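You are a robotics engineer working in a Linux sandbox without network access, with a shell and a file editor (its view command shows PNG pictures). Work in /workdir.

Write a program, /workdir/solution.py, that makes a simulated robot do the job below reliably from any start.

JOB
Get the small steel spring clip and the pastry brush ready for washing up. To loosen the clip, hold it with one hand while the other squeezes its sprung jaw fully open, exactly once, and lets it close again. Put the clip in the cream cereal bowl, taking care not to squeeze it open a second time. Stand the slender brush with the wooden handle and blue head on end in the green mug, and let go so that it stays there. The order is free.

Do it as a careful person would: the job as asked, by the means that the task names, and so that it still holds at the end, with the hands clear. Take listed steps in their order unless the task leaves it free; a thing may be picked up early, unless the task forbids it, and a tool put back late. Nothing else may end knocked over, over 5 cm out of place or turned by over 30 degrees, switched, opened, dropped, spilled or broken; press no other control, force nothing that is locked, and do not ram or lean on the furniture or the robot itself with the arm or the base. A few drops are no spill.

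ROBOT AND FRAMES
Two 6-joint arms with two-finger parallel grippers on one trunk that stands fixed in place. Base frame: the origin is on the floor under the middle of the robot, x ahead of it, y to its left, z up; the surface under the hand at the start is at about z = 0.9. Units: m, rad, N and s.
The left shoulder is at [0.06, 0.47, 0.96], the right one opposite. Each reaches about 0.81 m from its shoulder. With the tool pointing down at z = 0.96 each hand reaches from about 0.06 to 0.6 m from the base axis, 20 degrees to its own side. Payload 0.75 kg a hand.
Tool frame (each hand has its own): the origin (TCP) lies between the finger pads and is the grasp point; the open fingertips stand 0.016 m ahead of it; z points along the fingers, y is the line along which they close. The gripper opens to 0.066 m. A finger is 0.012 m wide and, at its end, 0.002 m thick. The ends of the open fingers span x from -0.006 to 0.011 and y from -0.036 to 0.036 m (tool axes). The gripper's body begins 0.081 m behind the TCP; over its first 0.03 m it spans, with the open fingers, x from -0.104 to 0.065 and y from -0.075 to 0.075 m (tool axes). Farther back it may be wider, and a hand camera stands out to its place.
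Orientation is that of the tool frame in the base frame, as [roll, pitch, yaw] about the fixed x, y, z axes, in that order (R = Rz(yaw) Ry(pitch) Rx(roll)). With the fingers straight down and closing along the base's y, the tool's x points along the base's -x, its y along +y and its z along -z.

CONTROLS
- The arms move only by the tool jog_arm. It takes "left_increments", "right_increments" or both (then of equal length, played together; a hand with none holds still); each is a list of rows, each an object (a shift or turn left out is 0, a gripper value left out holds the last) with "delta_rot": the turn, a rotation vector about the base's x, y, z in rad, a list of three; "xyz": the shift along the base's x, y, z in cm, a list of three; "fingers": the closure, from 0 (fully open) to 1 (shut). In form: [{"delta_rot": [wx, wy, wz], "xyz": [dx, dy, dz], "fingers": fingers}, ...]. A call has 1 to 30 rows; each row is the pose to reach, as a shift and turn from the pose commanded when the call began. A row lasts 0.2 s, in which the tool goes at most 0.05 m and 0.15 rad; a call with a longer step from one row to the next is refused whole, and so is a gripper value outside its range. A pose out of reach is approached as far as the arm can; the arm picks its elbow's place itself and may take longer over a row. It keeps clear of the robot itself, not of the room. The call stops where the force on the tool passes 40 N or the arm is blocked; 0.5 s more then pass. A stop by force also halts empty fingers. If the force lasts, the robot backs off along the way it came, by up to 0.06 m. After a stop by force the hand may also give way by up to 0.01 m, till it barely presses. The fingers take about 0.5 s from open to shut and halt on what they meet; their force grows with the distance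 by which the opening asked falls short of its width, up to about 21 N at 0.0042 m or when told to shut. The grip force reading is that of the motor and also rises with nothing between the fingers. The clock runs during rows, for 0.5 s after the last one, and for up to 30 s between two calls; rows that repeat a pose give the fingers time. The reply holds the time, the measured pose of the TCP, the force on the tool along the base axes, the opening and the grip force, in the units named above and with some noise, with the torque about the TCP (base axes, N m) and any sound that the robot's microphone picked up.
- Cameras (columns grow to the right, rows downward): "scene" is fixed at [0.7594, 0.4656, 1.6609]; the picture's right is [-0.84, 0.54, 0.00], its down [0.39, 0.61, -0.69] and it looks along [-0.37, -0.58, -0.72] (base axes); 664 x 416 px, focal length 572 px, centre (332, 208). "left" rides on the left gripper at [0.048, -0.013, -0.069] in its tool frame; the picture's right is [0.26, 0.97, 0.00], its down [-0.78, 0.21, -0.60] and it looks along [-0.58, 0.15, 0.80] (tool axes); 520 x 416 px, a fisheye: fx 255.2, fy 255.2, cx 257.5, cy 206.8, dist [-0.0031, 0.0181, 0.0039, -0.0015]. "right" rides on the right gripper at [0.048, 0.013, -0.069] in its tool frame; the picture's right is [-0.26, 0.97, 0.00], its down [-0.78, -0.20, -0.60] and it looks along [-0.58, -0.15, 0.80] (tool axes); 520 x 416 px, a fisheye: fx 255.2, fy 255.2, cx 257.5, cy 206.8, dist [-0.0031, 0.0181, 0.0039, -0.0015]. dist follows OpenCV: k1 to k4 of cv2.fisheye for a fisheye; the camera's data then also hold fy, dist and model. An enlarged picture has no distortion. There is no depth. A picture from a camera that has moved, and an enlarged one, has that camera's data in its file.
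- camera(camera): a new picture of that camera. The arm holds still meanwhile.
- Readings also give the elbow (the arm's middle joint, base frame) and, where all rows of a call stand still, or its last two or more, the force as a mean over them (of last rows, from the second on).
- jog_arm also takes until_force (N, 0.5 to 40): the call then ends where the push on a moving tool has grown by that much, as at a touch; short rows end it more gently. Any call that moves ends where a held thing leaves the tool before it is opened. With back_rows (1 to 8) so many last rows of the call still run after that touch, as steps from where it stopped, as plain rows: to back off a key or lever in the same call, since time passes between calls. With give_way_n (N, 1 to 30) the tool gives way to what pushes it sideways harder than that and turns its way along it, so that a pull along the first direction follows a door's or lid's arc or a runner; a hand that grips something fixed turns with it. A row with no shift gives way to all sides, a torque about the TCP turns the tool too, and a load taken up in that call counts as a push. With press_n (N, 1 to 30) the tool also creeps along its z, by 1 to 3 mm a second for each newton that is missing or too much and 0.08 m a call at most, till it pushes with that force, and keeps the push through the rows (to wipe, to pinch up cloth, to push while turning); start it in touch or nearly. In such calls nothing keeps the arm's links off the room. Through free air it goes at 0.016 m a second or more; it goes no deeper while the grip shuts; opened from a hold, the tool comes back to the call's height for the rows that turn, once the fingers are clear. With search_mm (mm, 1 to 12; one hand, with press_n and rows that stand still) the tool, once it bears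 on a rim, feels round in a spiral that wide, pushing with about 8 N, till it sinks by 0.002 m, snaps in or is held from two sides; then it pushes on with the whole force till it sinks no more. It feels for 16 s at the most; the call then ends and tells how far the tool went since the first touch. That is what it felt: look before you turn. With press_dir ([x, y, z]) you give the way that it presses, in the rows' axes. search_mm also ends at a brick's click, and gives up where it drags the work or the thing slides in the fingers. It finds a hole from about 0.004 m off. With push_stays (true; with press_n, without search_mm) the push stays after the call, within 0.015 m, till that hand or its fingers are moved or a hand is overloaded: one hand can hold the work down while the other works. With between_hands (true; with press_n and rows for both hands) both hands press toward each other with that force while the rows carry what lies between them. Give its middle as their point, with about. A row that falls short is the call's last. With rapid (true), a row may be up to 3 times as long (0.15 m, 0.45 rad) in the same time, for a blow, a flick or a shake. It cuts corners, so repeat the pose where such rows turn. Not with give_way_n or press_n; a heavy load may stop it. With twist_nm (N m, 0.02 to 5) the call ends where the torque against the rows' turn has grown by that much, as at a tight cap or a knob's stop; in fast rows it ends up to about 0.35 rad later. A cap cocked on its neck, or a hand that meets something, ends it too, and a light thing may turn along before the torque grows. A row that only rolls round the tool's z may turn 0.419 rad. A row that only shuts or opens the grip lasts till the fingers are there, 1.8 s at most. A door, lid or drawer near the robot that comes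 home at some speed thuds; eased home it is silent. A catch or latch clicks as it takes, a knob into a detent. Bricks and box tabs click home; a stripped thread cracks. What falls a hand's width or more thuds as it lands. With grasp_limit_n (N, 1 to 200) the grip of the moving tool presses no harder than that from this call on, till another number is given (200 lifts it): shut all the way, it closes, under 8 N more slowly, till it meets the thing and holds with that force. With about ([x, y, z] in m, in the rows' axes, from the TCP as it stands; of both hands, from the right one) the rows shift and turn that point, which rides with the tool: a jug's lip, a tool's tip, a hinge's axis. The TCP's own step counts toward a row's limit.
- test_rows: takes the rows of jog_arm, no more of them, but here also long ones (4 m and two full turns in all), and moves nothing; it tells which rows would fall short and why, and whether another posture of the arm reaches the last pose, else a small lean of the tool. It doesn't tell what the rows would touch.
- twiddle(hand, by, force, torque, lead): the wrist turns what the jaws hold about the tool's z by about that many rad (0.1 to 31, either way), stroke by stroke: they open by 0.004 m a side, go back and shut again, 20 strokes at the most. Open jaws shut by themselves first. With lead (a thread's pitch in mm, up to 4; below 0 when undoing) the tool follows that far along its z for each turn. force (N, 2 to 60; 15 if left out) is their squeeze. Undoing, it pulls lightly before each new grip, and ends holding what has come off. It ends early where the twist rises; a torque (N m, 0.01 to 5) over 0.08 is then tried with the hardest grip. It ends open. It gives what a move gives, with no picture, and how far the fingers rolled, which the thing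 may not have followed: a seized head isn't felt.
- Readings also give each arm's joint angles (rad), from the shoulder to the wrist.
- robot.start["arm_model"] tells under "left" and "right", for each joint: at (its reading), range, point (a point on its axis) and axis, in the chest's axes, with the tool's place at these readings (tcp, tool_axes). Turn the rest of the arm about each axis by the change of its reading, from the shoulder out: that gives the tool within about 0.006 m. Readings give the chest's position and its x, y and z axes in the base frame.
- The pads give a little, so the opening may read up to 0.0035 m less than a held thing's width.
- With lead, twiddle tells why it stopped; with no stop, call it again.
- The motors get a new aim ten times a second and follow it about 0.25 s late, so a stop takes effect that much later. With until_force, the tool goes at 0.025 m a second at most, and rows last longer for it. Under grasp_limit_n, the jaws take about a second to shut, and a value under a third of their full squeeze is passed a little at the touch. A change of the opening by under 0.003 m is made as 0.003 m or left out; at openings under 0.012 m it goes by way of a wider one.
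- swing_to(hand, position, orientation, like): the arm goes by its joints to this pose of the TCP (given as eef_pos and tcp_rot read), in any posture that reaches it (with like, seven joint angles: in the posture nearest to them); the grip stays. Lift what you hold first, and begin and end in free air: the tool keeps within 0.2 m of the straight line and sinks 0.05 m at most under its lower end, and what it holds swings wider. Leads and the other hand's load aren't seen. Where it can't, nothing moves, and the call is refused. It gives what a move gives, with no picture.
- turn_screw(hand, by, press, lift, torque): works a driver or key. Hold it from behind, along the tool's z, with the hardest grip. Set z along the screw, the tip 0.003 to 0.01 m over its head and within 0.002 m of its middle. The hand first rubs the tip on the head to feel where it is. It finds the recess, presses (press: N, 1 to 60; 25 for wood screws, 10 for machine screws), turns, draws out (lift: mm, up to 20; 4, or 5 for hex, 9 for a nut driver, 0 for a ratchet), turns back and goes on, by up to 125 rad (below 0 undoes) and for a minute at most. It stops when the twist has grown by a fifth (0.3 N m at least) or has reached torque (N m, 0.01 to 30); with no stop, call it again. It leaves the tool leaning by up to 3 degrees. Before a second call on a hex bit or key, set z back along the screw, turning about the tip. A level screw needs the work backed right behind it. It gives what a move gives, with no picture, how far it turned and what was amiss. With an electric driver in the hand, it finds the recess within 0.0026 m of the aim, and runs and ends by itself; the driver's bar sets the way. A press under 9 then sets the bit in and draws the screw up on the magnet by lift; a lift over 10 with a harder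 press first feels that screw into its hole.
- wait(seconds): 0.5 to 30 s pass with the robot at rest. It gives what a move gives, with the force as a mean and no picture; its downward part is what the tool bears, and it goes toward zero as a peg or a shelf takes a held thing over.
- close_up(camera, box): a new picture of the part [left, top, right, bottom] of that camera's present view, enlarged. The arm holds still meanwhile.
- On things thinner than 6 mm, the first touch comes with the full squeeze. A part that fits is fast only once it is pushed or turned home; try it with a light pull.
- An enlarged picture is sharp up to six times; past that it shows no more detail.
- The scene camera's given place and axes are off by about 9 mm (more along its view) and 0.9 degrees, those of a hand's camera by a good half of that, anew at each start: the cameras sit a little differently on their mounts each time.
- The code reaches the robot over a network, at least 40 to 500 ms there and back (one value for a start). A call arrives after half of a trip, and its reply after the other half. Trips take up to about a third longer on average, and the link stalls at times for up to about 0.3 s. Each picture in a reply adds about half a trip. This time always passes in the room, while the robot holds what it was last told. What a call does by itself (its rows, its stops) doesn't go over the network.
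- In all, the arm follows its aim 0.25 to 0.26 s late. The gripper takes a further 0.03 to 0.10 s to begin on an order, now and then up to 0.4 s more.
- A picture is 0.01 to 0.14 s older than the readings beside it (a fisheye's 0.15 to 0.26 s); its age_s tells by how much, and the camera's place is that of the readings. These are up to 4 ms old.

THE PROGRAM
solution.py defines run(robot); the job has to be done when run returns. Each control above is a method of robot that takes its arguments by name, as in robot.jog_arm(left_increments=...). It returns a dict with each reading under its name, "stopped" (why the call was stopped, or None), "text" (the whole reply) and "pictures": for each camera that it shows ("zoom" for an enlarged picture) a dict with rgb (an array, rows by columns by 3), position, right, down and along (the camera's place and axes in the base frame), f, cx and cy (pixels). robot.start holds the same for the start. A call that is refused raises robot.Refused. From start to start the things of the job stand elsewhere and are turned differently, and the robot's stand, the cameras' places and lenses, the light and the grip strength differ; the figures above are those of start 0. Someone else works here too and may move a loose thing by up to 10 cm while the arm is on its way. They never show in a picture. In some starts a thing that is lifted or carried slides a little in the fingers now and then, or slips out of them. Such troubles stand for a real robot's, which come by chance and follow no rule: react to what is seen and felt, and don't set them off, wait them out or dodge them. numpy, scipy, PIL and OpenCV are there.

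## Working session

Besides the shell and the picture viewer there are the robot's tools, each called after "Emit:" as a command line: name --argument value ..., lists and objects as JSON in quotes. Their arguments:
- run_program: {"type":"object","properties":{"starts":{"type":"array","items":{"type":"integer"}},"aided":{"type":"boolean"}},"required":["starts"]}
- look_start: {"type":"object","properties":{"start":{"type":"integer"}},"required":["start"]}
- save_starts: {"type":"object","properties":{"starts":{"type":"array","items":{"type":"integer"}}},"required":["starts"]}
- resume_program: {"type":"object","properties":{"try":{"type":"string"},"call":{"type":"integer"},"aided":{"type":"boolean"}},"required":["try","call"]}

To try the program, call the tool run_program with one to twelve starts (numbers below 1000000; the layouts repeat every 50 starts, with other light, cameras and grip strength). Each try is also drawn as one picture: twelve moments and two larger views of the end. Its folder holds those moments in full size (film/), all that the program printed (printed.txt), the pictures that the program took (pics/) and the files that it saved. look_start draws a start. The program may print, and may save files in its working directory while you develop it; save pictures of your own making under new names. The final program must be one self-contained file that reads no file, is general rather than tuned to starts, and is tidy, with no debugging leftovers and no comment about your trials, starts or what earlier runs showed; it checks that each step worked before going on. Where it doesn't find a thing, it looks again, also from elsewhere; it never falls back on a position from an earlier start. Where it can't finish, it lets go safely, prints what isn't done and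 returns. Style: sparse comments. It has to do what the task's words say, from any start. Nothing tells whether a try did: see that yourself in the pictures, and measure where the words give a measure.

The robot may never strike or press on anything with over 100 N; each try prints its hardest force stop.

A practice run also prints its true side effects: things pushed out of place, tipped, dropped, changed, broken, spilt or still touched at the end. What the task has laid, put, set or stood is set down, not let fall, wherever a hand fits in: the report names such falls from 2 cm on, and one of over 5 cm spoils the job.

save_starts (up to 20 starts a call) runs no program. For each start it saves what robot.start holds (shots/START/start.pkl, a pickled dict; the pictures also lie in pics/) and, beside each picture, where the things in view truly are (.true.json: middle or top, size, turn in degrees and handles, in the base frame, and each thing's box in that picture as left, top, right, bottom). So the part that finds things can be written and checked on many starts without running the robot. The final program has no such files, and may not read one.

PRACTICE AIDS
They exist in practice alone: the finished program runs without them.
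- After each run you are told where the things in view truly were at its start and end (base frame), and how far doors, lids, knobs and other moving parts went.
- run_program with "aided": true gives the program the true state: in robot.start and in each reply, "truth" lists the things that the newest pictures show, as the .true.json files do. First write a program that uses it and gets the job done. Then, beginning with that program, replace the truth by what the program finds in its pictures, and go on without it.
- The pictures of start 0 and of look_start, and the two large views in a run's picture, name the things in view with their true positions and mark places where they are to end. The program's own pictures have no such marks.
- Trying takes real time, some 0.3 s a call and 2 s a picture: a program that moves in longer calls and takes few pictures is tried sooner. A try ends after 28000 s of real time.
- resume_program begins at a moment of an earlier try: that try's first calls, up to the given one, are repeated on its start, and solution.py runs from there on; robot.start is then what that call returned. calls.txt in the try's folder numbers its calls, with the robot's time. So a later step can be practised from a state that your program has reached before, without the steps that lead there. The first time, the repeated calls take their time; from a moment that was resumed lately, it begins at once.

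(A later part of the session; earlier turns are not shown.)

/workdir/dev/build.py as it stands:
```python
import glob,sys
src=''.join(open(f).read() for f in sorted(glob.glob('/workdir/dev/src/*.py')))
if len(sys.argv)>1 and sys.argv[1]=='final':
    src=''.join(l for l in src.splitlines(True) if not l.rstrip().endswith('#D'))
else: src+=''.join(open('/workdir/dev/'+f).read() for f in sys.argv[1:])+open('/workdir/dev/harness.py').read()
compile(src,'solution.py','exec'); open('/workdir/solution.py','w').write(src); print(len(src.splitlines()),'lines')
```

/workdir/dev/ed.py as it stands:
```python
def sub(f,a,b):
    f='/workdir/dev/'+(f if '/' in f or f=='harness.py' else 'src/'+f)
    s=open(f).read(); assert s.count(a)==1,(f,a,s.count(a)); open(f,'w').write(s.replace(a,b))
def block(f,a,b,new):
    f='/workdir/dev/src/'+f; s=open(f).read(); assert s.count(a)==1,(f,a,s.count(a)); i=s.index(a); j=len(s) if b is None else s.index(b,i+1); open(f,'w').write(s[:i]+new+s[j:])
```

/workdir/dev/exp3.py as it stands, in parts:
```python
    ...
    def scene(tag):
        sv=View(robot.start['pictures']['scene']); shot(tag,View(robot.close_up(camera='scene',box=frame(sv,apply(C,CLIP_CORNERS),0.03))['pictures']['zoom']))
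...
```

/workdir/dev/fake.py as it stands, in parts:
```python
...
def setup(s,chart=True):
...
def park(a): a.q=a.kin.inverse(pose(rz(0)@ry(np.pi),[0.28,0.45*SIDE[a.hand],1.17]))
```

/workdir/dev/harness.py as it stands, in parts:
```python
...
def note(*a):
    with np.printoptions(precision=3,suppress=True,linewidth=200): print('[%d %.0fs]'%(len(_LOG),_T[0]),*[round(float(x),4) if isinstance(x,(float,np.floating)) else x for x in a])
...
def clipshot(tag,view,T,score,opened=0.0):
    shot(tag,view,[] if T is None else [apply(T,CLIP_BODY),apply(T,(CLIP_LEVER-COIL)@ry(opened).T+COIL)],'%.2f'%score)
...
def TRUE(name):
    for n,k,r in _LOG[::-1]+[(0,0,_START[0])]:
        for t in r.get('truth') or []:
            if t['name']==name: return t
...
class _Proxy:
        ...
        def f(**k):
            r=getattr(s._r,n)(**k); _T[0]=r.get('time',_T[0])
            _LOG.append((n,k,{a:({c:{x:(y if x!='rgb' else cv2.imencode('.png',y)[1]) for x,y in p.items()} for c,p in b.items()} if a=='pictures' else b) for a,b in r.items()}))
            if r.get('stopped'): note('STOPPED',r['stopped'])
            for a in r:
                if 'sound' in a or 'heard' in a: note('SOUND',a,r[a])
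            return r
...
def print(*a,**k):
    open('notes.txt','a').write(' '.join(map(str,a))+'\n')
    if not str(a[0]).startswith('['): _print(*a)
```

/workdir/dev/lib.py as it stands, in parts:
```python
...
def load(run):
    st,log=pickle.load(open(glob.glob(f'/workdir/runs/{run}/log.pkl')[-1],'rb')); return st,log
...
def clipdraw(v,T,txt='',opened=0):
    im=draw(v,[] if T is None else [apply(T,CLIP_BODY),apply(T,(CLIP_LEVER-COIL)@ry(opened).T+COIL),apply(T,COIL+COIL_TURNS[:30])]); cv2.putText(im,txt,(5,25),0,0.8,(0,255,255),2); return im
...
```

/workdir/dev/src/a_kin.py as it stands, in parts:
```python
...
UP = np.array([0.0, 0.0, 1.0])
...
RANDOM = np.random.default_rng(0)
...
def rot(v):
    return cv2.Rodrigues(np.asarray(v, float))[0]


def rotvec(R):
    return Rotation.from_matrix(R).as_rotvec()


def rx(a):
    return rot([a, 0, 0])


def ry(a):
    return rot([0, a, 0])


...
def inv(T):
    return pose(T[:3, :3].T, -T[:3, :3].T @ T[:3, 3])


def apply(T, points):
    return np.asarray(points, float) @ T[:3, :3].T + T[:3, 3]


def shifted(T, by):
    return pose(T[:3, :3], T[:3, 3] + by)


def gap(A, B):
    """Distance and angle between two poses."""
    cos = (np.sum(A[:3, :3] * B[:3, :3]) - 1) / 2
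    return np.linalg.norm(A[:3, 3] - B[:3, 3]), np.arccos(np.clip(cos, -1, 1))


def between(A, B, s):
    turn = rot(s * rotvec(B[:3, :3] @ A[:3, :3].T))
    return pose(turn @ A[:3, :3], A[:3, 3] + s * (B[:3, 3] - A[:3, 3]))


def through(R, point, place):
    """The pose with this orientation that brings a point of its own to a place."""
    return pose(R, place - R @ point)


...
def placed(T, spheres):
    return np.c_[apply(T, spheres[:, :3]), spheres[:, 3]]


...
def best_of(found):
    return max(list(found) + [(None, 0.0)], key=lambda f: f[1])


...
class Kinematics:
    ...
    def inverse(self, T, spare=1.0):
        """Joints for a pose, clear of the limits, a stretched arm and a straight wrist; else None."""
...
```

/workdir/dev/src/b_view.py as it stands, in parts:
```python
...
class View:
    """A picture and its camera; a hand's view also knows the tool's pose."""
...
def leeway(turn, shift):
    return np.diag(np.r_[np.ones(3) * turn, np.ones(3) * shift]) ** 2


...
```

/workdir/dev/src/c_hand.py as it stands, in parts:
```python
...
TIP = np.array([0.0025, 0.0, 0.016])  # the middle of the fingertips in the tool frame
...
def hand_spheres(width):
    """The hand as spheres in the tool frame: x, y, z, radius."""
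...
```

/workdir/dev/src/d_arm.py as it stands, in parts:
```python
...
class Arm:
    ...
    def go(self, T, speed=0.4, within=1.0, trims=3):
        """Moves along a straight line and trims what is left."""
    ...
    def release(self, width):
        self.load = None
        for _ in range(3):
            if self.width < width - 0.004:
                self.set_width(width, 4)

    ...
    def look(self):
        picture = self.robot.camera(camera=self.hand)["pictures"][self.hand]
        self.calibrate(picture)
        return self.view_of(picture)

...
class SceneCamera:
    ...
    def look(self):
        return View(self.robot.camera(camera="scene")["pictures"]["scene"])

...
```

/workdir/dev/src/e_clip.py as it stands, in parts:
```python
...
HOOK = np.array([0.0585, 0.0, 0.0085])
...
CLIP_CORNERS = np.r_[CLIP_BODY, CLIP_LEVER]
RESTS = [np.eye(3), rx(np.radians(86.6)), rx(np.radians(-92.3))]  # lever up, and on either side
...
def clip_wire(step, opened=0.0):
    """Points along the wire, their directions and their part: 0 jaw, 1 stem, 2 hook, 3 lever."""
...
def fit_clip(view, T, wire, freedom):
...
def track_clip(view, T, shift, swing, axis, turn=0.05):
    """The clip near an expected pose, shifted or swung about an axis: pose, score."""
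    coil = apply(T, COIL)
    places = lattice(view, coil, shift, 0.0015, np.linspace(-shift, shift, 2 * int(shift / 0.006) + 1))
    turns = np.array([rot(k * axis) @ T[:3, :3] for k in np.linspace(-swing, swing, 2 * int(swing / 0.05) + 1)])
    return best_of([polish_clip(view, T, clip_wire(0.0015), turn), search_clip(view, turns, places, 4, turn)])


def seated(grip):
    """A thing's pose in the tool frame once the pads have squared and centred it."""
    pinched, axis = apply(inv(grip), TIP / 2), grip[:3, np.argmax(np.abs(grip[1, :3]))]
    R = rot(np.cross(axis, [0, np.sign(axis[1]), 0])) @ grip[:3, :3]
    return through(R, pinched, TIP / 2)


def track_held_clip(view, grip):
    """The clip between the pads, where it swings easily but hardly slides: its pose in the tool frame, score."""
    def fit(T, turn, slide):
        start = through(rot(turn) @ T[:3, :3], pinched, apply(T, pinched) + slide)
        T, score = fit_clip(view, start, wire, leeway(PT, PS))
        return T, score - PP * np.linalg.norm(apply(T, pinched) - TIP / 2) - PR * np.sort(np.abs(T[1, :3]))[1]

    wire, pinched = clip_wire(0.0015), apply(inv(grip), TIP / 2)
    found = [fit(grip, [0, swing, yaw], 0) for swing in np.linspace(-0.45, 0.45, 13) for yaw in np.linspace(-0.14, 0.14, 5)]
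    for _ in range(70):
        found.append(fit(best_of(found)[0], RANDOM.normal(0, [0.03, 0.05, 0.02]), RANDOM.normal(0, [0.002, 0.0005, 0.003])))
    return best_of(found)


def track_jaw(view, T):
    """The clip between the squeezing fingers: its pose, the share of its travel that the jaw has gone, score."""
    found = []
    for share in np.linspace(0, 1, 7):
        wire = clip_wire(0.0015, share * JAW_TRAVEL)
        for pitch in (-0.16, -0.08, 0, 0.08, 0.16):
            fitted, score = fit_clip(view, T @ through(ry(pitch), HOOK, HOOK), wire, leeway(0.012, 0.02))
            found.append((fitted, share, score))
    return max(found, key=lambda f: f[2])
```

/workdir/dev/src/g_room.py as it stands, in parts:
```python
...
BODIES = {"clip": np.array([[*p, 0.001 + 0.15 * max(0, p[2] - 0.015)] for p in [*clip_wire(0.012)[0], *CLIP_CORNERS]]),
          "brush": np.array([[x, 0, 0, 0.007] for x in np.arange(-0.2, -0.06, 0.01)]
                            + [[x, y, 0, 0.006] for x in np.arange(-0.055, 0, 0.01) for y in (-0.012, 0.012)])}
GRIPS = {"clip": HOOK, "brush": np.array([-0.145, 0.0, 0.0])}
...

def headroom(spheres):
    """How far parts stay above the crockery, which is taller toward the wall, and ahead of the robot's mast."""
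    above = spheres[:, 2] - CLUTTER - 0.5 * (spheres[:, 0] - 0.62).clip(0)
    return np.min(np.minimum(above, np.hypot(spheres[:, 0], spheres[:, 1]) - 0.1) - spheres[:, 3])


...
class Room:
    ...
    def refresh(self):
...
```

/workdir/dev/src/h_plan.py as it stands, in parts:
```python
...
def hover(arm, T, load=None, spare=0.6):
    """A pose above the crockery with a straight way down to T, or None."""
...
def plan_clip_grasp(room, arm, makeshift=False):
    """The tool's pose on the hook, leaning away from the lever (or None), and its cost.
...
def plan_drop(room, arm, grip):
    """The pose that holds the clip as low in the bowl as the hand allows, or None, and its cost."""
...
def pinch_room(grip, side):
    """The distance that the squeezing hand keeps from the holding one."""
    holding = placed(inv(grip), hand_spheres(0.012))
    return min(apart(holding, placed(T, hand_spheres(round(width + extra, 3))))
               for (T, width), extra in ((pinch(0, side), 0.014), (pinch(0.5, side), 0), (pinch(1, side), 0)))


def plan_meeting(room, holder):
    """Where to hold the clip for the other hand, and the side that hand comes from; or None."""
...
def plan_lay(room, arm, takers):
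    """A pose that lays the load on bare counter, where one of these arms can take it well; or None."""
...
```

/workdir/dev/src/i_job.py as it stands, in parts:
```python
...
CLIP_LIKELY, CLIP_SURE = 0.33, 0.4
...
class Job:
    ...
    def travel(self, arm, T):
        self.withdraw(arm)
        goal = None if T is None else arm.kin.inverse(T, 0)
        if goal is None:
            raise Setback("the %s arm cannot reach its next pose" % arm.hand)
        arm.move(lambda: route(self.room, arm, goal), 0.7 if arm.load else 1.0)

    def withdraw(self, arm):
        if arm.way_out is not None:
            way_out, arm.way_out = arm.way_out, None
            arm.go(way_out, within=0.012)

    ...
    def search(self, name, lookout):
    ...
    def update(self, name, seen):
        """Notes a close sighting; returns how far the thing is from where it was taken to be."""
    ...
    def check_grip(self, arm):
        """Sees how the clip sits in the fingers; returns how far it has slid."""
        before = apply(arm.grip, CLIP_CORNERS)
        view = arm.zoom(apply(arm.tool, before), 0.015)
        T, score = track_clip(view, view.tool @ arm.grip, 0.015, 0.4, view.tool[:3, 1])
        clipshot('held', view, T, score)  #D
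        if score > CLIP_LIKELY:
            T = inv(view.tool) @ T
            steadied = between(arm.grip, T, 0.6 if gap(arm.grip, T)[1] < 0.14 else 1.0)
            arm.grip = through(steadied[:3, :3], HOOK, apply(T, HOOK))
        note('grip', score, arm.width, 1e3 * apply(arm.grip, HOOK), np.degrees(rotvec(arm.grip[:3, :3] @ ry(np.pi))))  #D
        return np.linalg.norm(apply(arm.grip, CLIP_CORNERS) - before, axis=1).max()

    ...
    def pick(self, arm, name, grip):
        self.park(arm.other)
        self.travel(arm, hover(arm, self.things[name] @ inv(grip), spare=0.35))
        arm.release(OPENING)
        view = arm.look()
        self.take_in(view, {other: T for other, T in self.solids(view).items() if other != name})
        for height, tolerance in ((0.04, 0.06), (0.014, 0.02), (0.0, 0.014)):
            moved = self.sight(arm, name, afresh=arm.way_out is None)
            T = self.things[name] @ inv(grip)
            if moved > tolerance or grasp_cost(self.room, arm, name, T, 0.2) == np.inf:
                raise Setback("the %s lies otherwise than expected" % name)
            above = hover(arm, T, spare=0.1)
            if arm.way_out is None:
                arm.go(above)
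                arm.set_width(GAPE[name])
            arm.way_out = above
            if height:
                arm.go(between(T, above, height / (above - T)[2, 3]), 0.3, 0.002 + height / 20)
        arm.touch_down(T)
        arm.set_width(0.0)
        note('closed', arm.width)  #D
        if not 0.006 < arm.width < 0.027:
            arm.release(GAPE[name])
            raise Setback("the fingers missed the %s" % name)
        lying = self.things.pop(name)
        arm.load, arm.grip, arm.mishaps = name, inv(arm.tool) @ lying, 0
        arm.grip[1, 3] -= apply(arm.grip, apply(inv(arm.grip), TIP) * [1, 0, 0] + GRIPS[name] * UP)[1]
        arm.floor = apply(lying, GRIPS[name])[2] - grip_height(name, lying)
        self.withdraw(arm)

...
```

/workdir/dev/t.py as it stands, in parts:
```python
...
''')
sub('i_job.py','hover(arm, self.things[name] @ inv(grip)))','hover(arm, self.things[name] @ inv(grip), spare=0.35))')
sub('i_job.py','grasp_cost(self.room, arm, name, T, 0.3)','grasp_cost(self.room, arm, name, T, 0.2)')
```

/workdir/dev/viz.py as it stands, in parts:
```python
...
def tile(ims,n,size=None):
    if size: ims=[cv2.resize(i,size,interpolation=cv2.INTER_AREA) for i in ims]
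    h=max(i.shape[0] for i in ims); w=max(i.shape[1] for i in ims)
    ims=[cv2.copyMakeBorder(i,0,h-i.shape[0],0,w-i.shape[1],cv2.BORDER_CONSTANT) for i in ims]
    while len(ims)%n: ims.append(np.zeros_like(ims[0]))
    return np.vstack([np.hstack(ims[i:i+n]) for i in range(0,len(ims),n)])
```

View /workdir/dev/v.png

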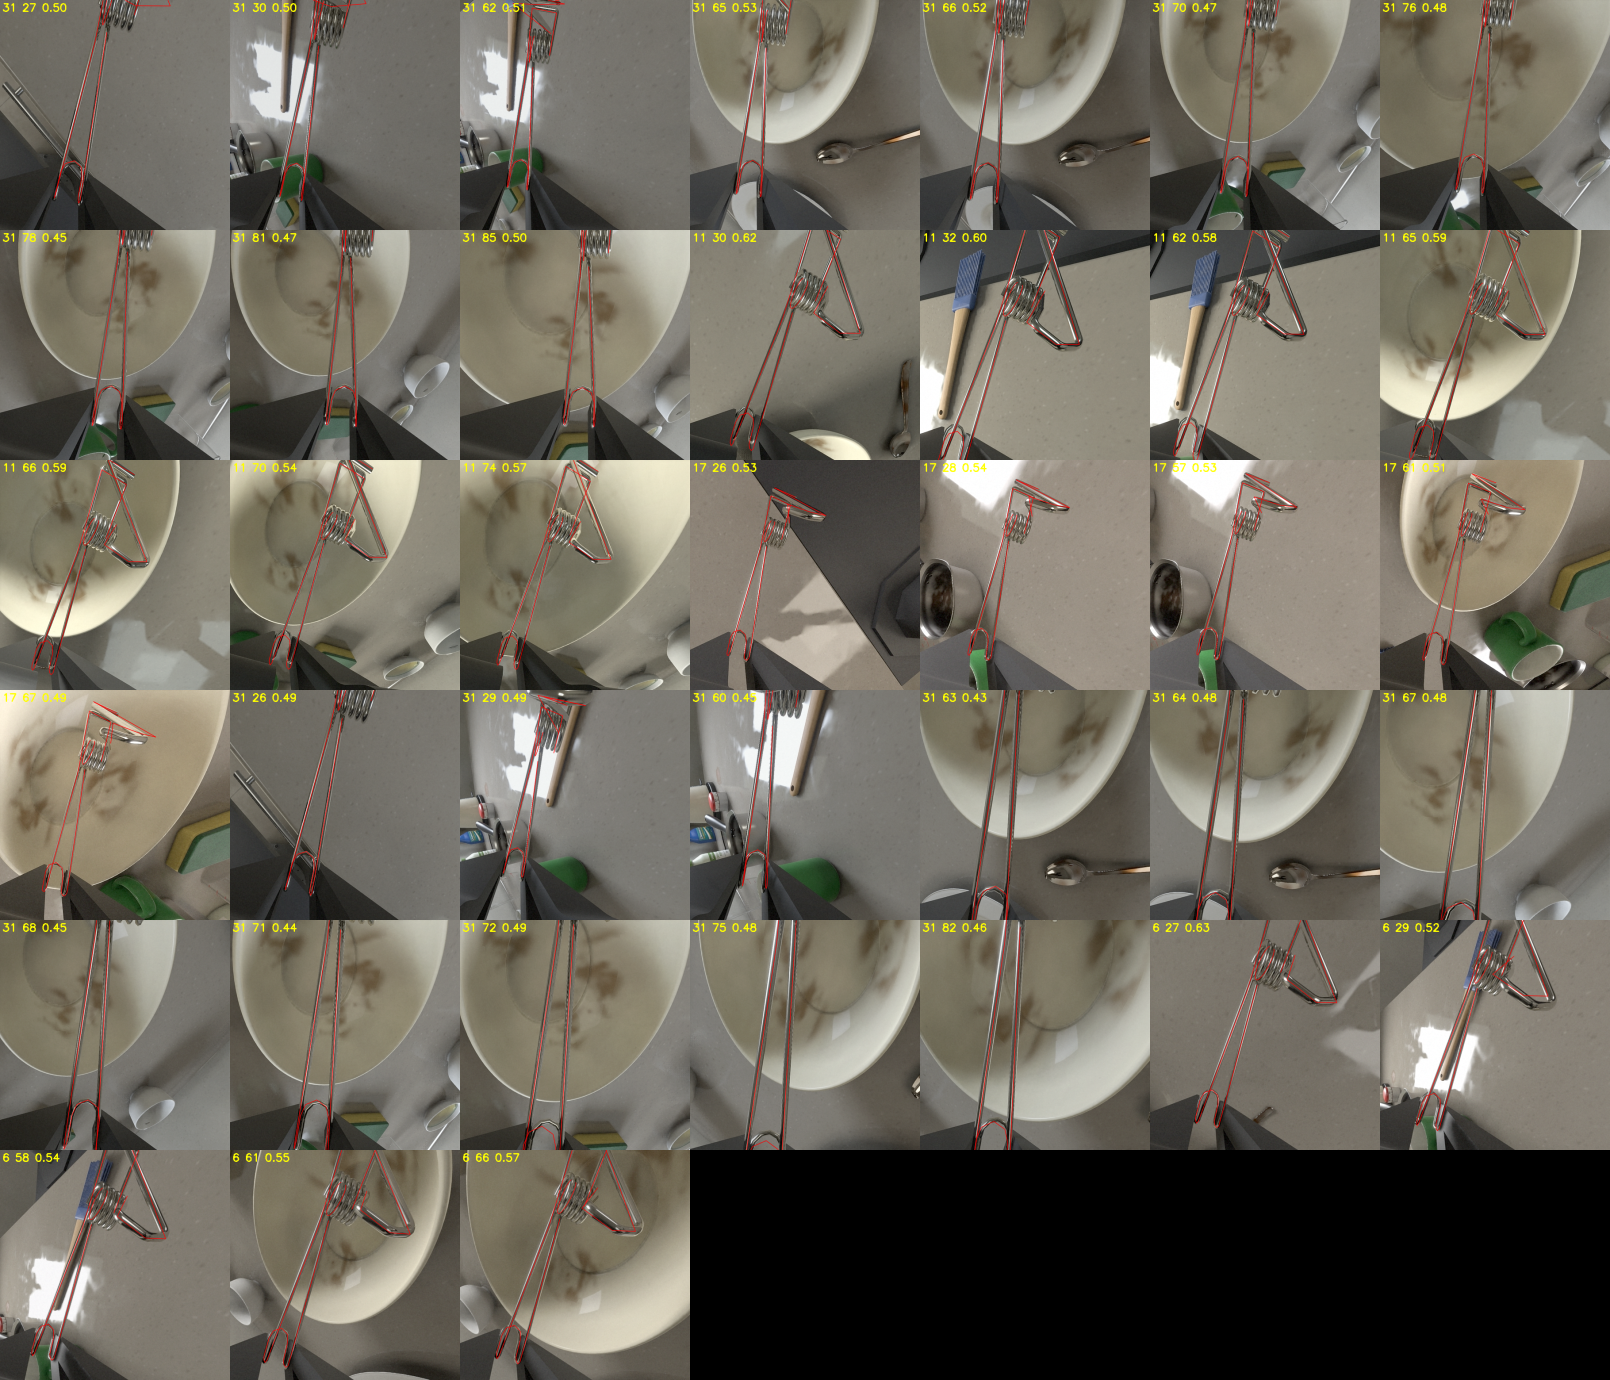

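```bash
cd /workdir/dev && cat > /tmp/e1.py <<'EOF'
from ed import *
block('e_clip.py','def seated(','def track_jaw(','''def track_held_clip(view, grip):
    """The clip between the pads, where it swings easily but hardly slides: its pose in the tool frame, score."""
    def fit(T, turn, slide):
        start = through(rot(turn) @ T[:3, :3], pinched, apply(T, pinched) + slide)
        T, score = fit_clip(view, start, wire, leeway([0.015, 0.05, 0.02], [0.001, 0.0003, 0.001]))
        return T, score - 4 * np.linalg.norm(apply(T - grip, pinched)) - 0.15 * gap(T, grip)[1]

    wire, pinched = clip_wire(0.0015), apply(inv(grip), TIP / 2)
    found = [fit(grip, [0, swing, yaw], 0) for swing in np.linspace(-0.45, 0.45, 13) for yaw in np.linspace(-0.14, 0.14, 5)]
    for _ in range(60):
        found.append(fit(best_of(found)[0], *RANDOM.normal(0, [[0.03, 0.05, 0.02], [0.002, 0.0005, 0.003]])))
    return best_of(found)


''')
sub('g_room.py','def headroom(','''def seated(name, grip):
    """A thing's pose in the tool frame once the pads have squared and centred it."""
    core, axis = apply(inv(grip), TIP) * [1, 0, 0] + GRIPS[name] * UP, grip[:3, np.argmax(np.abs(grip[1, :3]))]
    return through(rot(np.cross(axis, [0, np.sign(axis[1]), 0])) @ grip[:3, :3], core, apply(grip, core) * [1, 0, 1])


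def headroom(''')
sub('i_job.py','''name, inv(arm.tool) @ lying, 0
        arm.grip[1, 3] -= apply(arm.grip, apply(inv(arm.grip), TIP) * [1, 0, 0] + GRIPS[name] * UP)[1]
''','''name, seated(name, inv(arm.tool) @ lying), 0
''')
block('i_job.py','        T, score = track_clip(view, view.tool @ arm.grip, 0.015',"        note('grip'",'''        view.camera = arm.mount
        T, score = track_held_clip(view, arm.grip)
        clipshot('held', view, T, score)  #D
        if score > CLIP_LIKELY:
            arm.grip = between(arm.grip, T, 0.6 if gap(arm.grip, T)[1] < 0.14 else 1.0)
''')
EOF
PYTHONPATH=. python /tmp/e1.py; export OMP_NUM_THREADS=1 OPENBLAS_NUM_THREADS=1
cat > hc.py <<'EOF'
from lib import *
K=pickle.load(open('hc.pkl','rb')); prev=None; ims=[]; import re; S=[]
np.set_printoptions(precision=0)
for run,c,sc,G,d,tr in K:
    if not re.search(sys.argv[1],run): continue
    v=View.__new__(View); v.__dict__.update(d)
    hook=apply(G,HOOK); coil=hook[0]<-0.03
    if coil: g=seated('clip',G)
    elif prev!=(run,coil): g=through(ry(np.pi-0.35),HOOK,[0.0035,0,0.005])
    if prev!=(run,coil): print('\n',run,end=' ')
    prev=(run,coil); t=time.time(); T,s=track_held_clip(v,g)
    g2=between(g,T,0.6 if gap(g,T)[1]<0.14 else 1.0); sl=np.linalg.norm(apply(g2-g,CLIP_CORNERS),axis=1).max(); g=g2
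    print('%.2f>%.2f z%.0f p%.0f s%.0f |'%(sc,s,1e3*apply(T,HOOK)[2],np.degrees(rotvec(T[:3,:3]@ry(np.pi)))[1],1e3*sl),end=' '); S.append(s)
    if s<0.45 or s<sc-0.06:
        im=clipdraw(v,T,'%s %d %.2f'%(run[9:],c,s)); ims.append(cv2.resize(im,None,fx=260/max(im.shape),fy=260/max(im.shape),interpolation=cv2.INTER_AREA))
print(np.mean(S),np.min(S)); cv2.imwrite(sys.argv[2],tile(ims[:36],6))
EOF
python hc.py '^014' v.png > /tmp/o1 & python hc.py '^01[23]' v2.png > /tmp/o2; wait; cat /tmp/o1 /tmp/o2
```

```text
 014_start11 0.45>0.58 z4 p-3 s27 | 0.46>0.59 z4 p-2 s1 | 0.47>0.58 z4 p-4 s2 | 0.54>0.60 z4 p-5 s1 | 0.51>0.58 z-1 p-6 s3 | 0.55>0.55 z3 p-4 s1 | 0.58>0.58 z3 p-3 s1 | 
 014_start12 0.58>0.58 z6 p-17 s2 | 0.55>0.54 z6 p-23 s4 | 0.54>0.55 z7 p-23 s2 | 0.62>0.61 z6 p-21 s1 | 0.58>0.58 z7 p-21 s0 | 
 014_start16 0.51>0.50 z4 p-21 s1 | 0.52>0.52 z5 p-20 s0 | 0.51>0.49 z2 p-15 s7 | 0.54>0.54 z2 p-16 s1 | 0.53>0.54 z2 p-17 s0 | 0.46>0.46 z3 p-15 s1 | 0.50>0.50 z3 p-19 s3 | 
 014_start17 0.54>0.53 z5 p-23 s3 | 0.54>0.54 z5 p-23 s1 | 0.53>0.53 z5 p-21 s2 | 0.51>0.51 z4 p-21 s2 | 0.51>0.51 z4 p-22 s1 | 
 014_start18 0.59>0.57 z5 p-25 s4 | 0.47>0.47 z5 p-25 s1 | 0.47>0.47 z3 p-22 s2 | 0.56>0.55 z5 p-27 s4 | 0.56>0.56 z3 p-27 s1 | 
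 014_start20 0.51>0.50 z6 p-22 s2 | 0.54>0.52 z6 p-27 s5 | 0.50>0.49 z4 p-25 s1 | 0.51>0.47 z2 p-29 s3 | 0.51>0.50 z3 p-30 s2 | 
 014_start23 0.60>0.59 z5 p-26 s5 | 0.59>0.58 z5 p-26 s2 | 0.58>0.58 z5 p-28 s3 | 0.54>0.51 z4 p-36 s12 | 0.56>0.57 z4 p-36 s0 | 0.54>0.54 z4 p-40 s3 | 0.56>0.56 z4 p-40 s2 | 
 014_start24 0.49>0.47 z6 p-25 s4 | 0.52>0.51 z5 p-23 s1 | 0.51>0.50 z5 p-21 s2 | 0.49>0.49 z5 p-21 s1 | 0.51>0.50 z6 p-20 s1 | 
 014_start31 0.53>0.47 z0 p-8 s21 | 0.49>0.46 z-1 p-7 s3 | 0.33>0.44 z-1 p-12 s6 | 0.49>0.45 z-1 p-9 s3 | 0.48>0.44 z-2 p-7 s3 | 0.51>0.47 z-5 p-7 s3 | 0.52>0.47 z-3 p-11 s3 | 0.53>0.48 z-4 p-14 s3 | 0.52>0.49 z-3 p-11 s1 | 0.50>0.46 z-3 p-9 s1 | 0.50>0.46 z-4 p-10 s1 | 
 014_start5 0.61>0.57 z4 p-7 s19 | 0.56>0.56 z4 p-7 s0 | 0.54>0.52 z5 p-14 s11 | 0.53>0.53 z6 p-14 s0 | 0.57>0.57 z5 p-14 s0 | 
 014_start6 0.46>0.60 z6 p-4 s23 | 0.42>0.54 z6 p-3 s1 | 0.40>0.55 z5 p-4 s0 | 0.41>0.57 z7 p-5 s2 | 0.43>0.59 z6 p-5 s1 | 
 014_start9 0.54>0.54 z5 p-24 s4 | 0.54>0.55 z5 p-23 s1 | 0.54>0.53 z6 p-26 s3 | 0.54>0.53 z6 p-29 s3 | 0.55>0.54 z6 p-31 s3 | 0.5271744728393353 0.4435665308208496

 012_start15 0.26>0.28 z46 p42 s11 | 
 012_start15 0.57>0.53 z6 p-23 s3 | 0.54>0.52 z3 p-25 s2 | 0.56>0.54 z4 p-23 s1 | 0.57>0.53 z5 p-30 s11 | 0.56>0.51 z3 p-33 s1 | 0.57>0.52 z1 p-41 s10 | 0.57>0.56 z1 p-41 s1 | 0.47>0.47 z-2 p-48 s12 | 0.40>0.47 z-2 p-50 s1 | 0.40>0.46 z-3 p-50 s1 | 0.49>0.52 z-2 p-51 s2 | 0.46>0.50 z-4 p-52 s3 | 0.52>0.56 z-2 p-53 s9 | 0.43>0.47 z-5 p-53 s2 | 0.52>0.50 z-6 p-53 s2 | 
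 012_start22 0.53>0.51 z9 p4 s1 | 
 012_start22 0.52>0.52 z2 p-18 s5 | 0.52>0.51 z1 p-12 s8 | 0.51>0.46 z3 p-35 s28 | 0.54>0.53 z3 p-31 s3 | 0.55>0.53 z3 p-30 s2 | 
 012_start26 0.61>0.50 z6 p14 s46 | 0.61>0.50 z7 p-19 s46 | 0.54>0.51 z5 p-23 s2 | 0.51>0.50 z7 p-19 s2 | 0.51>0.51 z6 p-20 s1 | 0.52>0.50 z5 p-20 s0 | 0.49>0.50 z4 p-20 s1 | 0.57>0.55 z5 p-16 s3 | 
 012_start29 0.58>0.52 z9 p-13 s5 | 0.51>0.48 z7 p-13 s3 | 0.50>0.47 z7 p-11 s3 | 0.58>0.55 z10 p-12 s2 | 0.57>0.58 z9 p-12 s0 | 0.52>0.53 z9 p-11 s0 | 0.56>0.56 z9 p-12 s0 | 
 012_start36 0.64>0.56 z4 p-24 s3 | 0.57>0.53 z9 p-24 s4 | 0.60>0.55 z8 p-20 s2 | 0.57>0.54 z8 p-23 s1 | 0.58>0.55 z7 p-22 s1 | 
 012_start39 0.57>0.54 z6 p-27 s6 | 0.59>0.55 z5 p-29 s4 | 0.59>0.56 z5 p-31 s3 | 0.55>0.52 z6 p-33 s4 | 0.58>0.56 z6 p-33 s1 | 
 012_start4 0.65>0.61 z5 p-14 s5 | 0.51>0.49 z5 p-14 s2 | 0.52>0.49 z5 p-13 s2 | 0.55>0.52 z5 p-15 s1 | 0.58>0.54 z6 p-15 s2 | 
 012_start7 0.55>0.21 z2 p-27 s7 | 0.59>0.54 z0 p-29 s2 | 0.51>0.46 z-3 p-29 s3 | 0.45>0.42 z-2 p-26 s3 | 0.51>0.50 z-1 p-22 s3 | 0.51>0.51 z-2 p-21 s3 | 0.57>0.55 z0 p-21 s2 | 0.56>0.53 z-0 p-20 s1 | 0.52>0.52 z0 p-20 s1 | 0.60>0.55 z0 p-22 s1 | 0.58>0.54 z1 p-27 s5 | 
 013_start14 0.59>0.58 z5 p-24 s3 | 0.54>0.53 z5 p-25 s2 | 0.53>0.54 z5 p-24 s1 | 0.54>0.54 z5 p-27 s2 | 0.56>0.57 z6 p-26 s1 | 
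 013_start15 0.33>0.29 z47 p39 s16 | 
 013_start15 0.57>0.56 z5 p-23 s3 | 0.58>0.58 z5 p-23 s1 | 0.58>0.56 z5 p-19 s3 | 0.52>0.53 z5 p-19 s1 | 0.56>0.55 z4 p-19 s1 | 
 013_start26 0.39>0.40 z15 p10 s3 | 
 013_start26 0.55>0.54 z4 p-21 s2 | 0.52>0.52 z4 p-24 s3 | 0.56>0.54 z4 p-27 s4 | 0.55>0.54 z4 p-24 s1 | 0.55>0.55 z5 p-26 s1 | 
 013_start27 0.41>0.40 z38 p23 s1 | 
 013_start27 0.58>0.56 z5 p-25 s4 | 0.51>0.47 z4 p-25 s4 | 0.52>0.51 z4 p-23 s1 | 0.52>0.52 z3 p-24 s1 | 0.54>0.53 z3 p-23 s0 | 
 013_start31 0.48>0.47 z4 p-6 s21 | 0.48>0.49 z0 p-8 s3 | 0.48>0.50 z0 p-11 s4 | 0.55>0.54 z2 p-16 s7 | 0.55>0.53 z1 p-19 s4 | 0.49>0.47 z1 p-17 s1 | 0.52>0.49 z1 p-20 s3 | 0.50>0.46 z0 p-19 s1 | 0.49>0.46 z-3 p-23 s3 | 0.54>0.51 z1 p-26 s6 | 
 013_start32 0.54>0.51 z7 p1 s27 | 0.54>0.57 z9 p-0 s2 | 0.57>0.56 z9 p5 s3 | 0.52>0.50 z9 p4 s1 | 0.52>0.51 z8 p5 s2 | 0.52>0.52 z9 p5 s1 | 0.51>0.52 z9 p5 s0 | 
 013_start43 0.53>0.52 z23 p14 s2 | 
 013_start43 0.55>0.54 z5 p-24 s4 | 0.58>0.57 z5 p-24 s2 | 0.58>0.57 z5 p-24 s1 | 0.57>0.56 z5 p-24 s1 | 0.58>0.58 z5 p-24 s0 | 
 013_start47 0.63>0.60 z5 p-16 s4 | 0.58>0.57 z3 p-18 s2 | 0.58>0.59 z4 p-17 s0 | 0.59>0.59 z4 p-20 s2 | 0.60>0.61 z4 p-18 s1 | 0.61>0.61 z5 p-19 s1 | 0.61>0.63 z5 p-18 s0 | 0.5193587243242239 0.2136983155281581
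```

View /workdir/dev/v2.png

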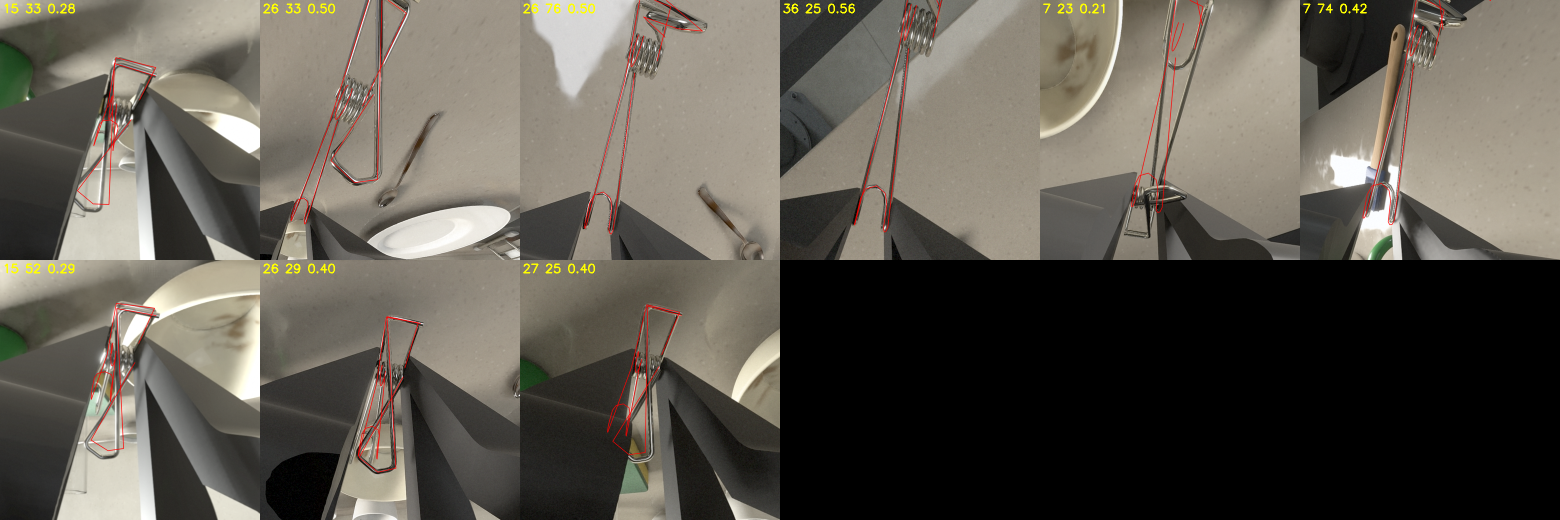

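```bash
cd /workdir/dev && for r in 012_start7 012_start22; do echo $r; grep -h " grip " /workdir/runs/$r/notes.txt | sed 's/array//g; s/  */ /g; s/\(\.[0-9]\{2\}\)[0-9]*/\1/g'; done
```

```text
012_start7
[23 54s] grip 0.55 0.01 [59.93 -1.48 18.56] [-21.45 -0.51 176.95]
[43 112s] grip 0.59 0.01 [3.40 0.04 6.09 ] [ 1.53 -22.69 0.22]
[45 121s] grip 0.50 0.01 [ 5.12 -0.74 0.33] [ -0.87 -18.84 -0.83]
[74 181s] grip 0.45 0.01 [ 4.54 -0.39 4.45] [ 0.35 -22.56 1.73]
[77 192s] grip 0.51 0.01 [ 3.47 -0.26 7.17] [ 2.62 -19.33 2.20]
[78 192s] grip 0.50 0.01 [ 3.42 -0.23 7.00] [ 2.82 -19.36 2.14]
[82 210s] grip 0.57 0.01 [ 2.85 -0.08 4.57 ] [ 2.21 -19.46 1.42]
[86 218s] grip 0.55 0.01 [3.23 0.07 3.80] [ -2.33 -14.33 -0.50]
[88 223s] grip 0.52 0.01 [3.29 0.27 4.53] [ -3.74 -13.59 -0.94]
[91 231s] grip 0.59 0.01 [2.81 0.22 4.02 ] [ -1.79 -11.94 -0.76]
[97 242s] grip 0.57 0.01 [ 2.92 -0.02 3.1 ] [-2.68 -9.86 -0.64]
012_start22
[22 43s] grip 0.52 0.01 [-56.57 -0.67 9.22] [0.70 4.35 0.19]
[43 96s] grip 0.51 0.01 [ 4.50 -0.47 2.44] [ -1.40 -21.55 -2.24]
[45 106s] grip 0.52 0.01 [12.44 -0.64 23.08] [ -4.32 -14.90 -3.58 ]
[73 160s] grip 0.50 0.01 [5.79 0.22 1.95] [ -4.51 -34.50 -3.03]
[77 174s] grip 0.54 0.01 [5.05 0.11 1.56] [ -4.46 -30.35 -3.20]
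[82 182s] grip 0.55 0.01 [ 5.04 -0.09 1.64] [ -4.53 -30.16 -2.82 ]
```

```bash
cd /workdir/dev && grep -H "has left" /workdir/runs/*/printed.txt; cat fake.py; ls; grep -lE "lay|makeshift" /workdir/runs/*/notes.txt | head -3
```

```text
/workdir/runs/009_start13/printed.txt:Setback: the brush has left the right hand.
/workdir/runs/009_start8/printed.txt:Setback: the brush has left the right hand.
/workdir/runs/012_start15/printed.txt:Setback: the brush has left the right hand.
/workdir/runs/012_start36/printed.txt:Setback: the brush has left the right hand.
/workdir/runs/014_start23/printed.txt:Setback: the brush has left the right hand.
from evall import *
import lib
class Fake:
    def __init__(s,n): s.start=start(n)
def clip_pose(tr):
    j=tr['clip jaw']; v=unit(j['axis']); return pose(np.c_[np.cross(v,UP),v,UP],[*j['pivot'][:2],0.9])
def setup(s,chart=True):
    r=Fake(s); M=pickle.load(open('mounts.pkl','rb')); cal=Arm.calibrate; Arm.calibrate=lambda *a:None
    A={h:Arm(r,h) for h in SIDE}; Arm.calibrate=cal
    A['left'].other,A['right'].other=A['right'],A['left']
    tr=truth(s); room=Room(); room.things={k:at_rest(k,T) for k,T in tposes(tr).items()}
    if 'clip jaw' in tr: room.things['clip']=at_rest('clip',clip_pose(tr))
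    if chart:
        for v in sviews(s).values(): room.chart(v)
    return A,room
def park(a): a.q=a.kin.inverse(pose(rz(0)@ry(np.pi),[0.28,0.45*SIDE[a.hand],1.17]))
V.pkl
allv.pkl
allv.py
ba0.py
ba1.py
build.py
cl.py
ed.py
err1.pkl
err1.py
err2.py
err3.py
evall.py
evs.py
exp1.py
exp2.py
exp3.py
exp4.py
exp5.py
fake.py
fc.pkl
fc.py
fing.py
fp.py
fr.py
harness.py
hc.pkl
hc.py
hc0.py
jl.py
lib.py
m0.png
m1.png
mounts.pkl
n.sh
o0.txt
o1.txt
ob.py
pics.py
show.py
src
src_bak1
src_bak2
src_bak3
t.py
t1.txt
t2.py
t2.txt
t3.py
t4.py
t5.py
tplan.py
tplan2.py
truth.py
v.png
v1.png
v2.png
v_bowl.png
v_brush.png
viz.py
wirefit.py
/workdir/runs/012_start15/notes.txt
```

```bash
cd /workdir/dev && export OMP_NUM_THREADS=1 OPENBLAS_NUM_THREADS=1 && cat > t6.py <<'EOF'
from fake import *
for s in (0,1,3,5):
  for k in (1,2):
    A,room=setup(s); T=room.things['clip']; room.things['clip']=through(T[:3,:3]@RESTS[k],HOOK,apply(T,HOOK)*[1,1,0]+0.9065*UP); room.refresh()
    T,c,arm=min((plan_clip_grasp(room,a)+(a,) for a in A.values()),key=lambda f:f[1])
    if T is None: print(s,k,'no grasp'); continue
    ly=room.things.pop('clip'); arm.load='clip'; arm.grip=seated('clip',inv(T)@ly); arm.q=arm.kin.inverse(hover(arm,T),0); arm.width=0.012; park(arm.other)
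    m=plan_meeting(room,arm); d,v=plan_drop(room,arm,arm.grip)
    print(s,k,arm.hand,'%.2f'%c,[round(pinch_room(arm.grip,x),4) for x in (1,-1)],m and (m[1],m[0][:3,3]),v)
EOF
python t6.py
```

```text
0 1 left 0.29 [np.float64(0.0109), np.float64(-0.0398)] (1, array([0.39, 0.04, 1.12])) 4.9036811577145265
0 2 left 0.29 [np.float64(-0.0402), np.float64(0.0101)] (-1, array([0.39, 0.03, 1.1 ])) 4.588003873274839
1 1 left 0.99 [np.float64(0.0107), np.float64(-0.0377)] (1, array([0.36, 0.04, 1.12])) 5.844049351783267
1 2 left 0.96 [np.float64(-0.0393), np.float64(0.0102)] (-1, array([0.36, 0.04, 1.11])) 5.673574677190581
3 1 left 1.63 [np.float64(0.0104), np.float64(-0.0387)] (1, array([0.32, 0.  , 1.13])) 3.4937502602638713
3 2 left 1.62 [np.float64(-0.0399), np.float64(0.01)] (-1, array([ 0.32, -0.  ,  1.1 ])) 3.424048322747933
5 1 left 0.96 [np.float64(0.0107), np.float64(-0.0398)] (1, array([0.3 , 0.06, 1.12])) 3.7074849250356725
5 2 left 0.96 [np.float64(-0.0414), np.float64(0.0102)] (-1, array([ 0.36, -0.19,  1.15])) 3.7417450146846964
```

```bash
cd /workdir/dev && cat > side.py <<'EOF'

# practice only: set the clip down tilted, so that it comes to lie on its side
_pick=Job.pick
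def _pick2(self,arm,name,grip):
    lying=self.things[name].copy()
    _pick(self,arm,name,grip)
    if name=='clip' and not hasattr(self,'tilted'):
        self.tilted=True; self.check_grip(arm)
        T0=plan_lay(self.room,arm,self.arms); C=T0@arm.grip
        first=1 if int(1e3*abs(lying[0,3]))%2 else -1
        for s in (first,-first):
            T=C@through(rx(0.65*s),HOOK,HOOK)@inv(arm.grip)
            parts=placed(T,np.r_[hand_spheres(0.022),placed(arm.grip,BODIES['clip'])])
            T=shifted(T,(arm.floor+0.002-np.min(parts[:,2]-parts[:,3]))*UP)
            if arm.kin.inverse(T) is not None and hover(arm,T) is not None: break
        self.travel(arm,hover(arm,T)); arm.way_out=arm.tool
        arm.go(shifted(T,0.015*UP),0.3,0.003); arm.go(T,0.3,0.002); arm.release(0.024); self.withdraw(arm); self.park(arm)
        self.scene.look(); note('TILTED',s,TRUE('wire hanging clip'),TRUE('clip jaw'))
Job.pick=_pick2
EOF
python build.py side.py
```

```text
1898 lines
```

Emit:
run_program --starts '[28,30,33,34]' --aided true

```text
start 28: the program ran to its end; ended at 414 s after 165 calls; force stops 0; side effects: none; picture: runs/015_start28/film.png
truly, at the start (base frame, m): wire hanging clip middle [0.405, 0.246, 0.906], turned 47.0 degrees; clip jaw middle [0.423, 0.23, 0.925], turned to -20.0 degrees (shut -20.0, open 24.0); used cereal bowl middle [0.624, 0.111, 0.934], turned -139.0 degrees; oil brush middle [0.3, -0.026, 0.906], turned -100.0 degrees; used mug middle [0.536, -0.079, 0.947], turned 180.0 degrees; burnt milk pan middle [0.565, -0.3, 0.949], turned -82.0 degrees; used teaspoon middle [0.56, 0.31, 0.907], turned -10.0 degrees; cutlery unit drawer middle [0.498, 0.22, 0.777], slid to 0.0 (shut 0.0, open 0.565)
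truly, at the end (base frame, m): wire hanging clip middle [0.615, 0.104, 0.923], turned 4.0 degrees; clip jaw middle [0.641, 0.088, 0.92], turned to -20.0 degrees (shut -20.0, open 24.0); used cereal bowl middle [0.623, 0.11, 0.934], turned -142.0 degrees; oil brush middle [0.584, -0.069, 0.998], turned -166.0 degrees; mug top [0.554, -0.079, 0.907], turned 180.0 degrees; dial middle [0.565, -0.51, 0.948], turned to 0.0 degrees (shut 0.0, open 355.0); kitchen timer middle [0.565, -0.51, 0.917], turned -90.0 degrees; used teaspoon middle [0.56, 0.31, 0.907], turned -10.0 degrees; burnt milk pan middle [0.565, -0.3, 0.949], turned -82.0 degrees; kettle lid middle [0.644, -0.697, 1.115], turned to -0.0 degrees (shut 0.0, open 82.0)
truly, parts that move: clip jaw turns from -20 (shut) to 24 (open) degrees: -20 at the start, -20 to 24 on the way, -20 at the end; cutlery unit drawer slides from 0 (shut) to 565 (open) mm: 0 at the start, 0 to 0 on the way, 0 at the end; dial turns from 0 (shut) to 355 (open) degrees: 0 at the start, 0 to 0 on the way, 0 at the end; kettle lid turns from 0 (shut) to 82 (open) degrees: -0 at the start, -0 to -0 on the way, -0 at the end
Setback: the left hand did not get where it was sent.
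Done.

start 30: the program ran to its end; ended at 1203 s after 620 calls; force stops 0; side effects: clip was dropped, not set down; wire hanging clip was let fall 16 cm into its place; picture: runs/015_start30/film.png
truly, at the start (base frame, m): wire hanging clip middle [0.379, 0.195, 0.906], turned -128.0 degrees; clip jaw middle [0.36, 0.21, 0.925], turned to -20.0 degrees (shut -20.0, open 24.0); used cereal bowl middle [0.633, 0.08, 0.934], turned 11.0 degrees; oil brush middle [0.389, -0.078, 0.906], turned 119.0 degrees; used mug middle [0.535, -0.125, 0.947], turned 110.0 degrees; burnt milk pan middle [0.565, -0.35, 0.949], turned -82.0 degrees; used teaspoon middle [0.56, 0.26, 0.907], turned -10.0 degrees
truly, at the end (base frame, m): wire hanging clip middle [0.401, -0.199, 0.933], turned -40.0 degrees; clip jaw middle [0.399, -0.196, 0.902], turned to -20.0 degrees (shut -20.0, open 24.0); used cereal bowl middle [0.633, 0.08, 0.934], turned 11.0 degrees; oil brush middle [0.564, -0.119, 1.001], turned -127.0 degrees; dial middle [0.565, -0.56, 0.948], turned to 0.0 degrees (shut 0.0, open 355.0); burnt milk pan middle [0.565, -0.35, 0.949], turned -82.0 degrees; kitchen timer middle [0.565, -0.56, 0.917], turned -90.0 degrees; used teaspoon middle [0.56, 0.26, 0.907], turned -10.0 degrees
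truly, parts that move: clip jaw turns from -20 (shut) to 24 (open) degrees: -20 at the start, -20 to 24 on the way, -20 at the end; dial turns from 0 (shut) to 355 (open) degrees: 0 at the start, 0 to 0 on the way, 0 at the end; cutlery unit drawer slides from 0 (shut) to 565 (open) mm: 0 at the start, 0 to 0 on the way, 0 at the end; soap pump slides from 0 (shut) to 11 (open) mm: -0 at the start, -0 to -0 on the way, -0 at the end
Setback: the clip has left the left hand.
Setback: the clip is not where it was.
Setback: the clip is not where it was.
Setback: the clip is not where it was.
Setback: the clip is nowhere to be seen.
Setback: the clip lies otherwise than expected.
Setback: the clip lies otherwise than expected.
Setback: the clip is not where it was.
Setback: no hand can get at the clip.
Setback: the clip is nowhere to be seen.
Setback: the clip is not where it was.
Not done: the clip in the bowl.

start 33: the program ran to its end; ended at 279 s after 153 calls; force stops 0; side effects: none; picture: runs/015_start33/film.png
truly, at the start (base frame, m): wire hanging clip middle [0.434, 0.126, 0.906], turned -115.0 degrees; clip jaw middle [0.412, 0.135, 0.925], turned to -20.0 degrees (shut -20.0, open 24.0); used cereal bowl middle [0.635, 0.013, 0.934], turned 51.0 degrees; oil brush middle [0.348, -0.264, 0.906], turned -145.0 degrees; used mug middle [0.53, -0.182, 0.947], turned 167.0 degrees; used teaspoon middle [0.56, 0.16, 0.907], turned -10.0 degrees; burnt milk pan middle [0.565, -0.45, 0.949], turned -82.0 degrees; sponge middle [0.665, -0.215, 0.916]; cutlery unit drawer middle [0.498, 0.07, 0.777], slid to 0.0 (shut 0.0, open 0.565)
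truly, at the end (base frame, m): wire hanging clip middle [0.665, 0.015, 0.934], turned 0.0 degrees; clip jaw middle [0.643, 0.016, 0.913], turned to -20.0 degrees (shut -20.0, open 24.0); used cereal bowl middle [0.635, 0.013, 0.934], turned 51.0 degrees; oil brush middle [0.564, -0.157, 1.006], turned -120.0 degrees; mug top [0.547, -0.186, 0.907], turned 167.0 degrees; burnt milk pan middle [0.565, -0.45, 0.949], turned -82.0 degrees; dial middle [0.565, -0.66, 0.948], turned to 0.0 degrees (shut 0.0, open 355.0); used mug middle [0.53, -0.182, 0.947], turned 167.0 degrees; kitchen timer middle [0.565, -0.66, 0.917], turned -90.0 degrees
truly, parts that move: clip jaw turns from -20 (shut) to 24 (open) degrees: -20 at the start, -20 to 24 on the way, -20 at the end; cutlery unit drawer slides from 0 (shut) to 565 (open) mm: 0 at the start, 0 to 0 on the way, 0 at the end; dial turns from 0 (shut) to 355 (open) degrees: 0 at the start, 0 to 0 on the way, 0 at the end
Setback: the left arm cannot reach its next pose.
Setback: the brush does not come to rest over the mug.
Done.

start 34: the program ran to its end; ended at 513 s after 247 calls; force stops 0; side effects: none; picture: runs/015_start34/film.png
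truly, at the start (base frame, m): wire hanging clip middle [0.443, 0.115, 0.906], turned -117.0 degrees; clip jaw middle [0.421, 0.126, 0.925], turned to -20.0 degrees (shut -20.0, open 24.0); used cereal bowl middle [0.619, 0.102, 0.934], turned 33.0 degrees; oil brush middle [0.317, 0.002, 0.906], turned 126.0 degrees; mug top [0.54, -0.09, 0.907], turned -143.0 degrees; used mug middle [0.526, -0.101, 0.947], turned -143.0 degrees; burnt milk pan middle [0.565, -0.35, 0.949], turned -82.0 degrees; used teaspoon middle [0.56, 0.26, 0.907], turned -10.0 degrees; cutlery unit drawer middle [0.498, 0.17, 0.777], slid to 0.0 (shut 0.0, open 0.565)
truly, at the end (base frame, m): wire hanging clip middle [0.619, 0.091, 0.925], turned -69.0 degrees; clip jaw middle [0.607, 0.118, 0.914], turned to -20.0 degrees (shut -20.0, open 24.0); used cereal bowl middle [0.619, 0.102, 0.934], turned 33.0 degrees; oil brush middle [0.561, -0.068, 0.997], turned -135.0 degrees; mug top [0.54, -0.09, 0.907], turned -143.0 degrees; dial middle [0.565, -0.56, 0.948], turned to 0.0 degrees (shut 0.0, open 355.0); kitchen timer middle [0.565, -0.56, 0.917], turned -90.0 degrees; burnt milk pan middle [0.57, -0.342, 0.949], turned -84.0 degrees
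truly, parts that move: clip jaw turns from -20 (shut) to 24 (open) degrees: -20 at the start, -20 to 24 on the way, -20 at the end; cutlery unit drawer slides from 0 (shut) to 565 (open) mm: 0 at the start, 0 to 0 on the way, 0 at the end; dial turns from 0 (shut) to 355 (open) degrees: 0 at the start, 0 to 0 on the way, 0 at the end; soap pump slides from 0 (shut) to 11 (open) mm: -0 at the start, -0 to -0 on the way, -0 at the end; kettle lid turns from 0 (shut) to 82 (open) degrees: -0 at the start, -0 to -0 on the way, -0 at the end
Setback: the clip lies otherwise than expected.
Setback: the clip has left the left hand.
Setback: the fingers missed the clip.
Setback: the clip has left the right hand.
Done.
```

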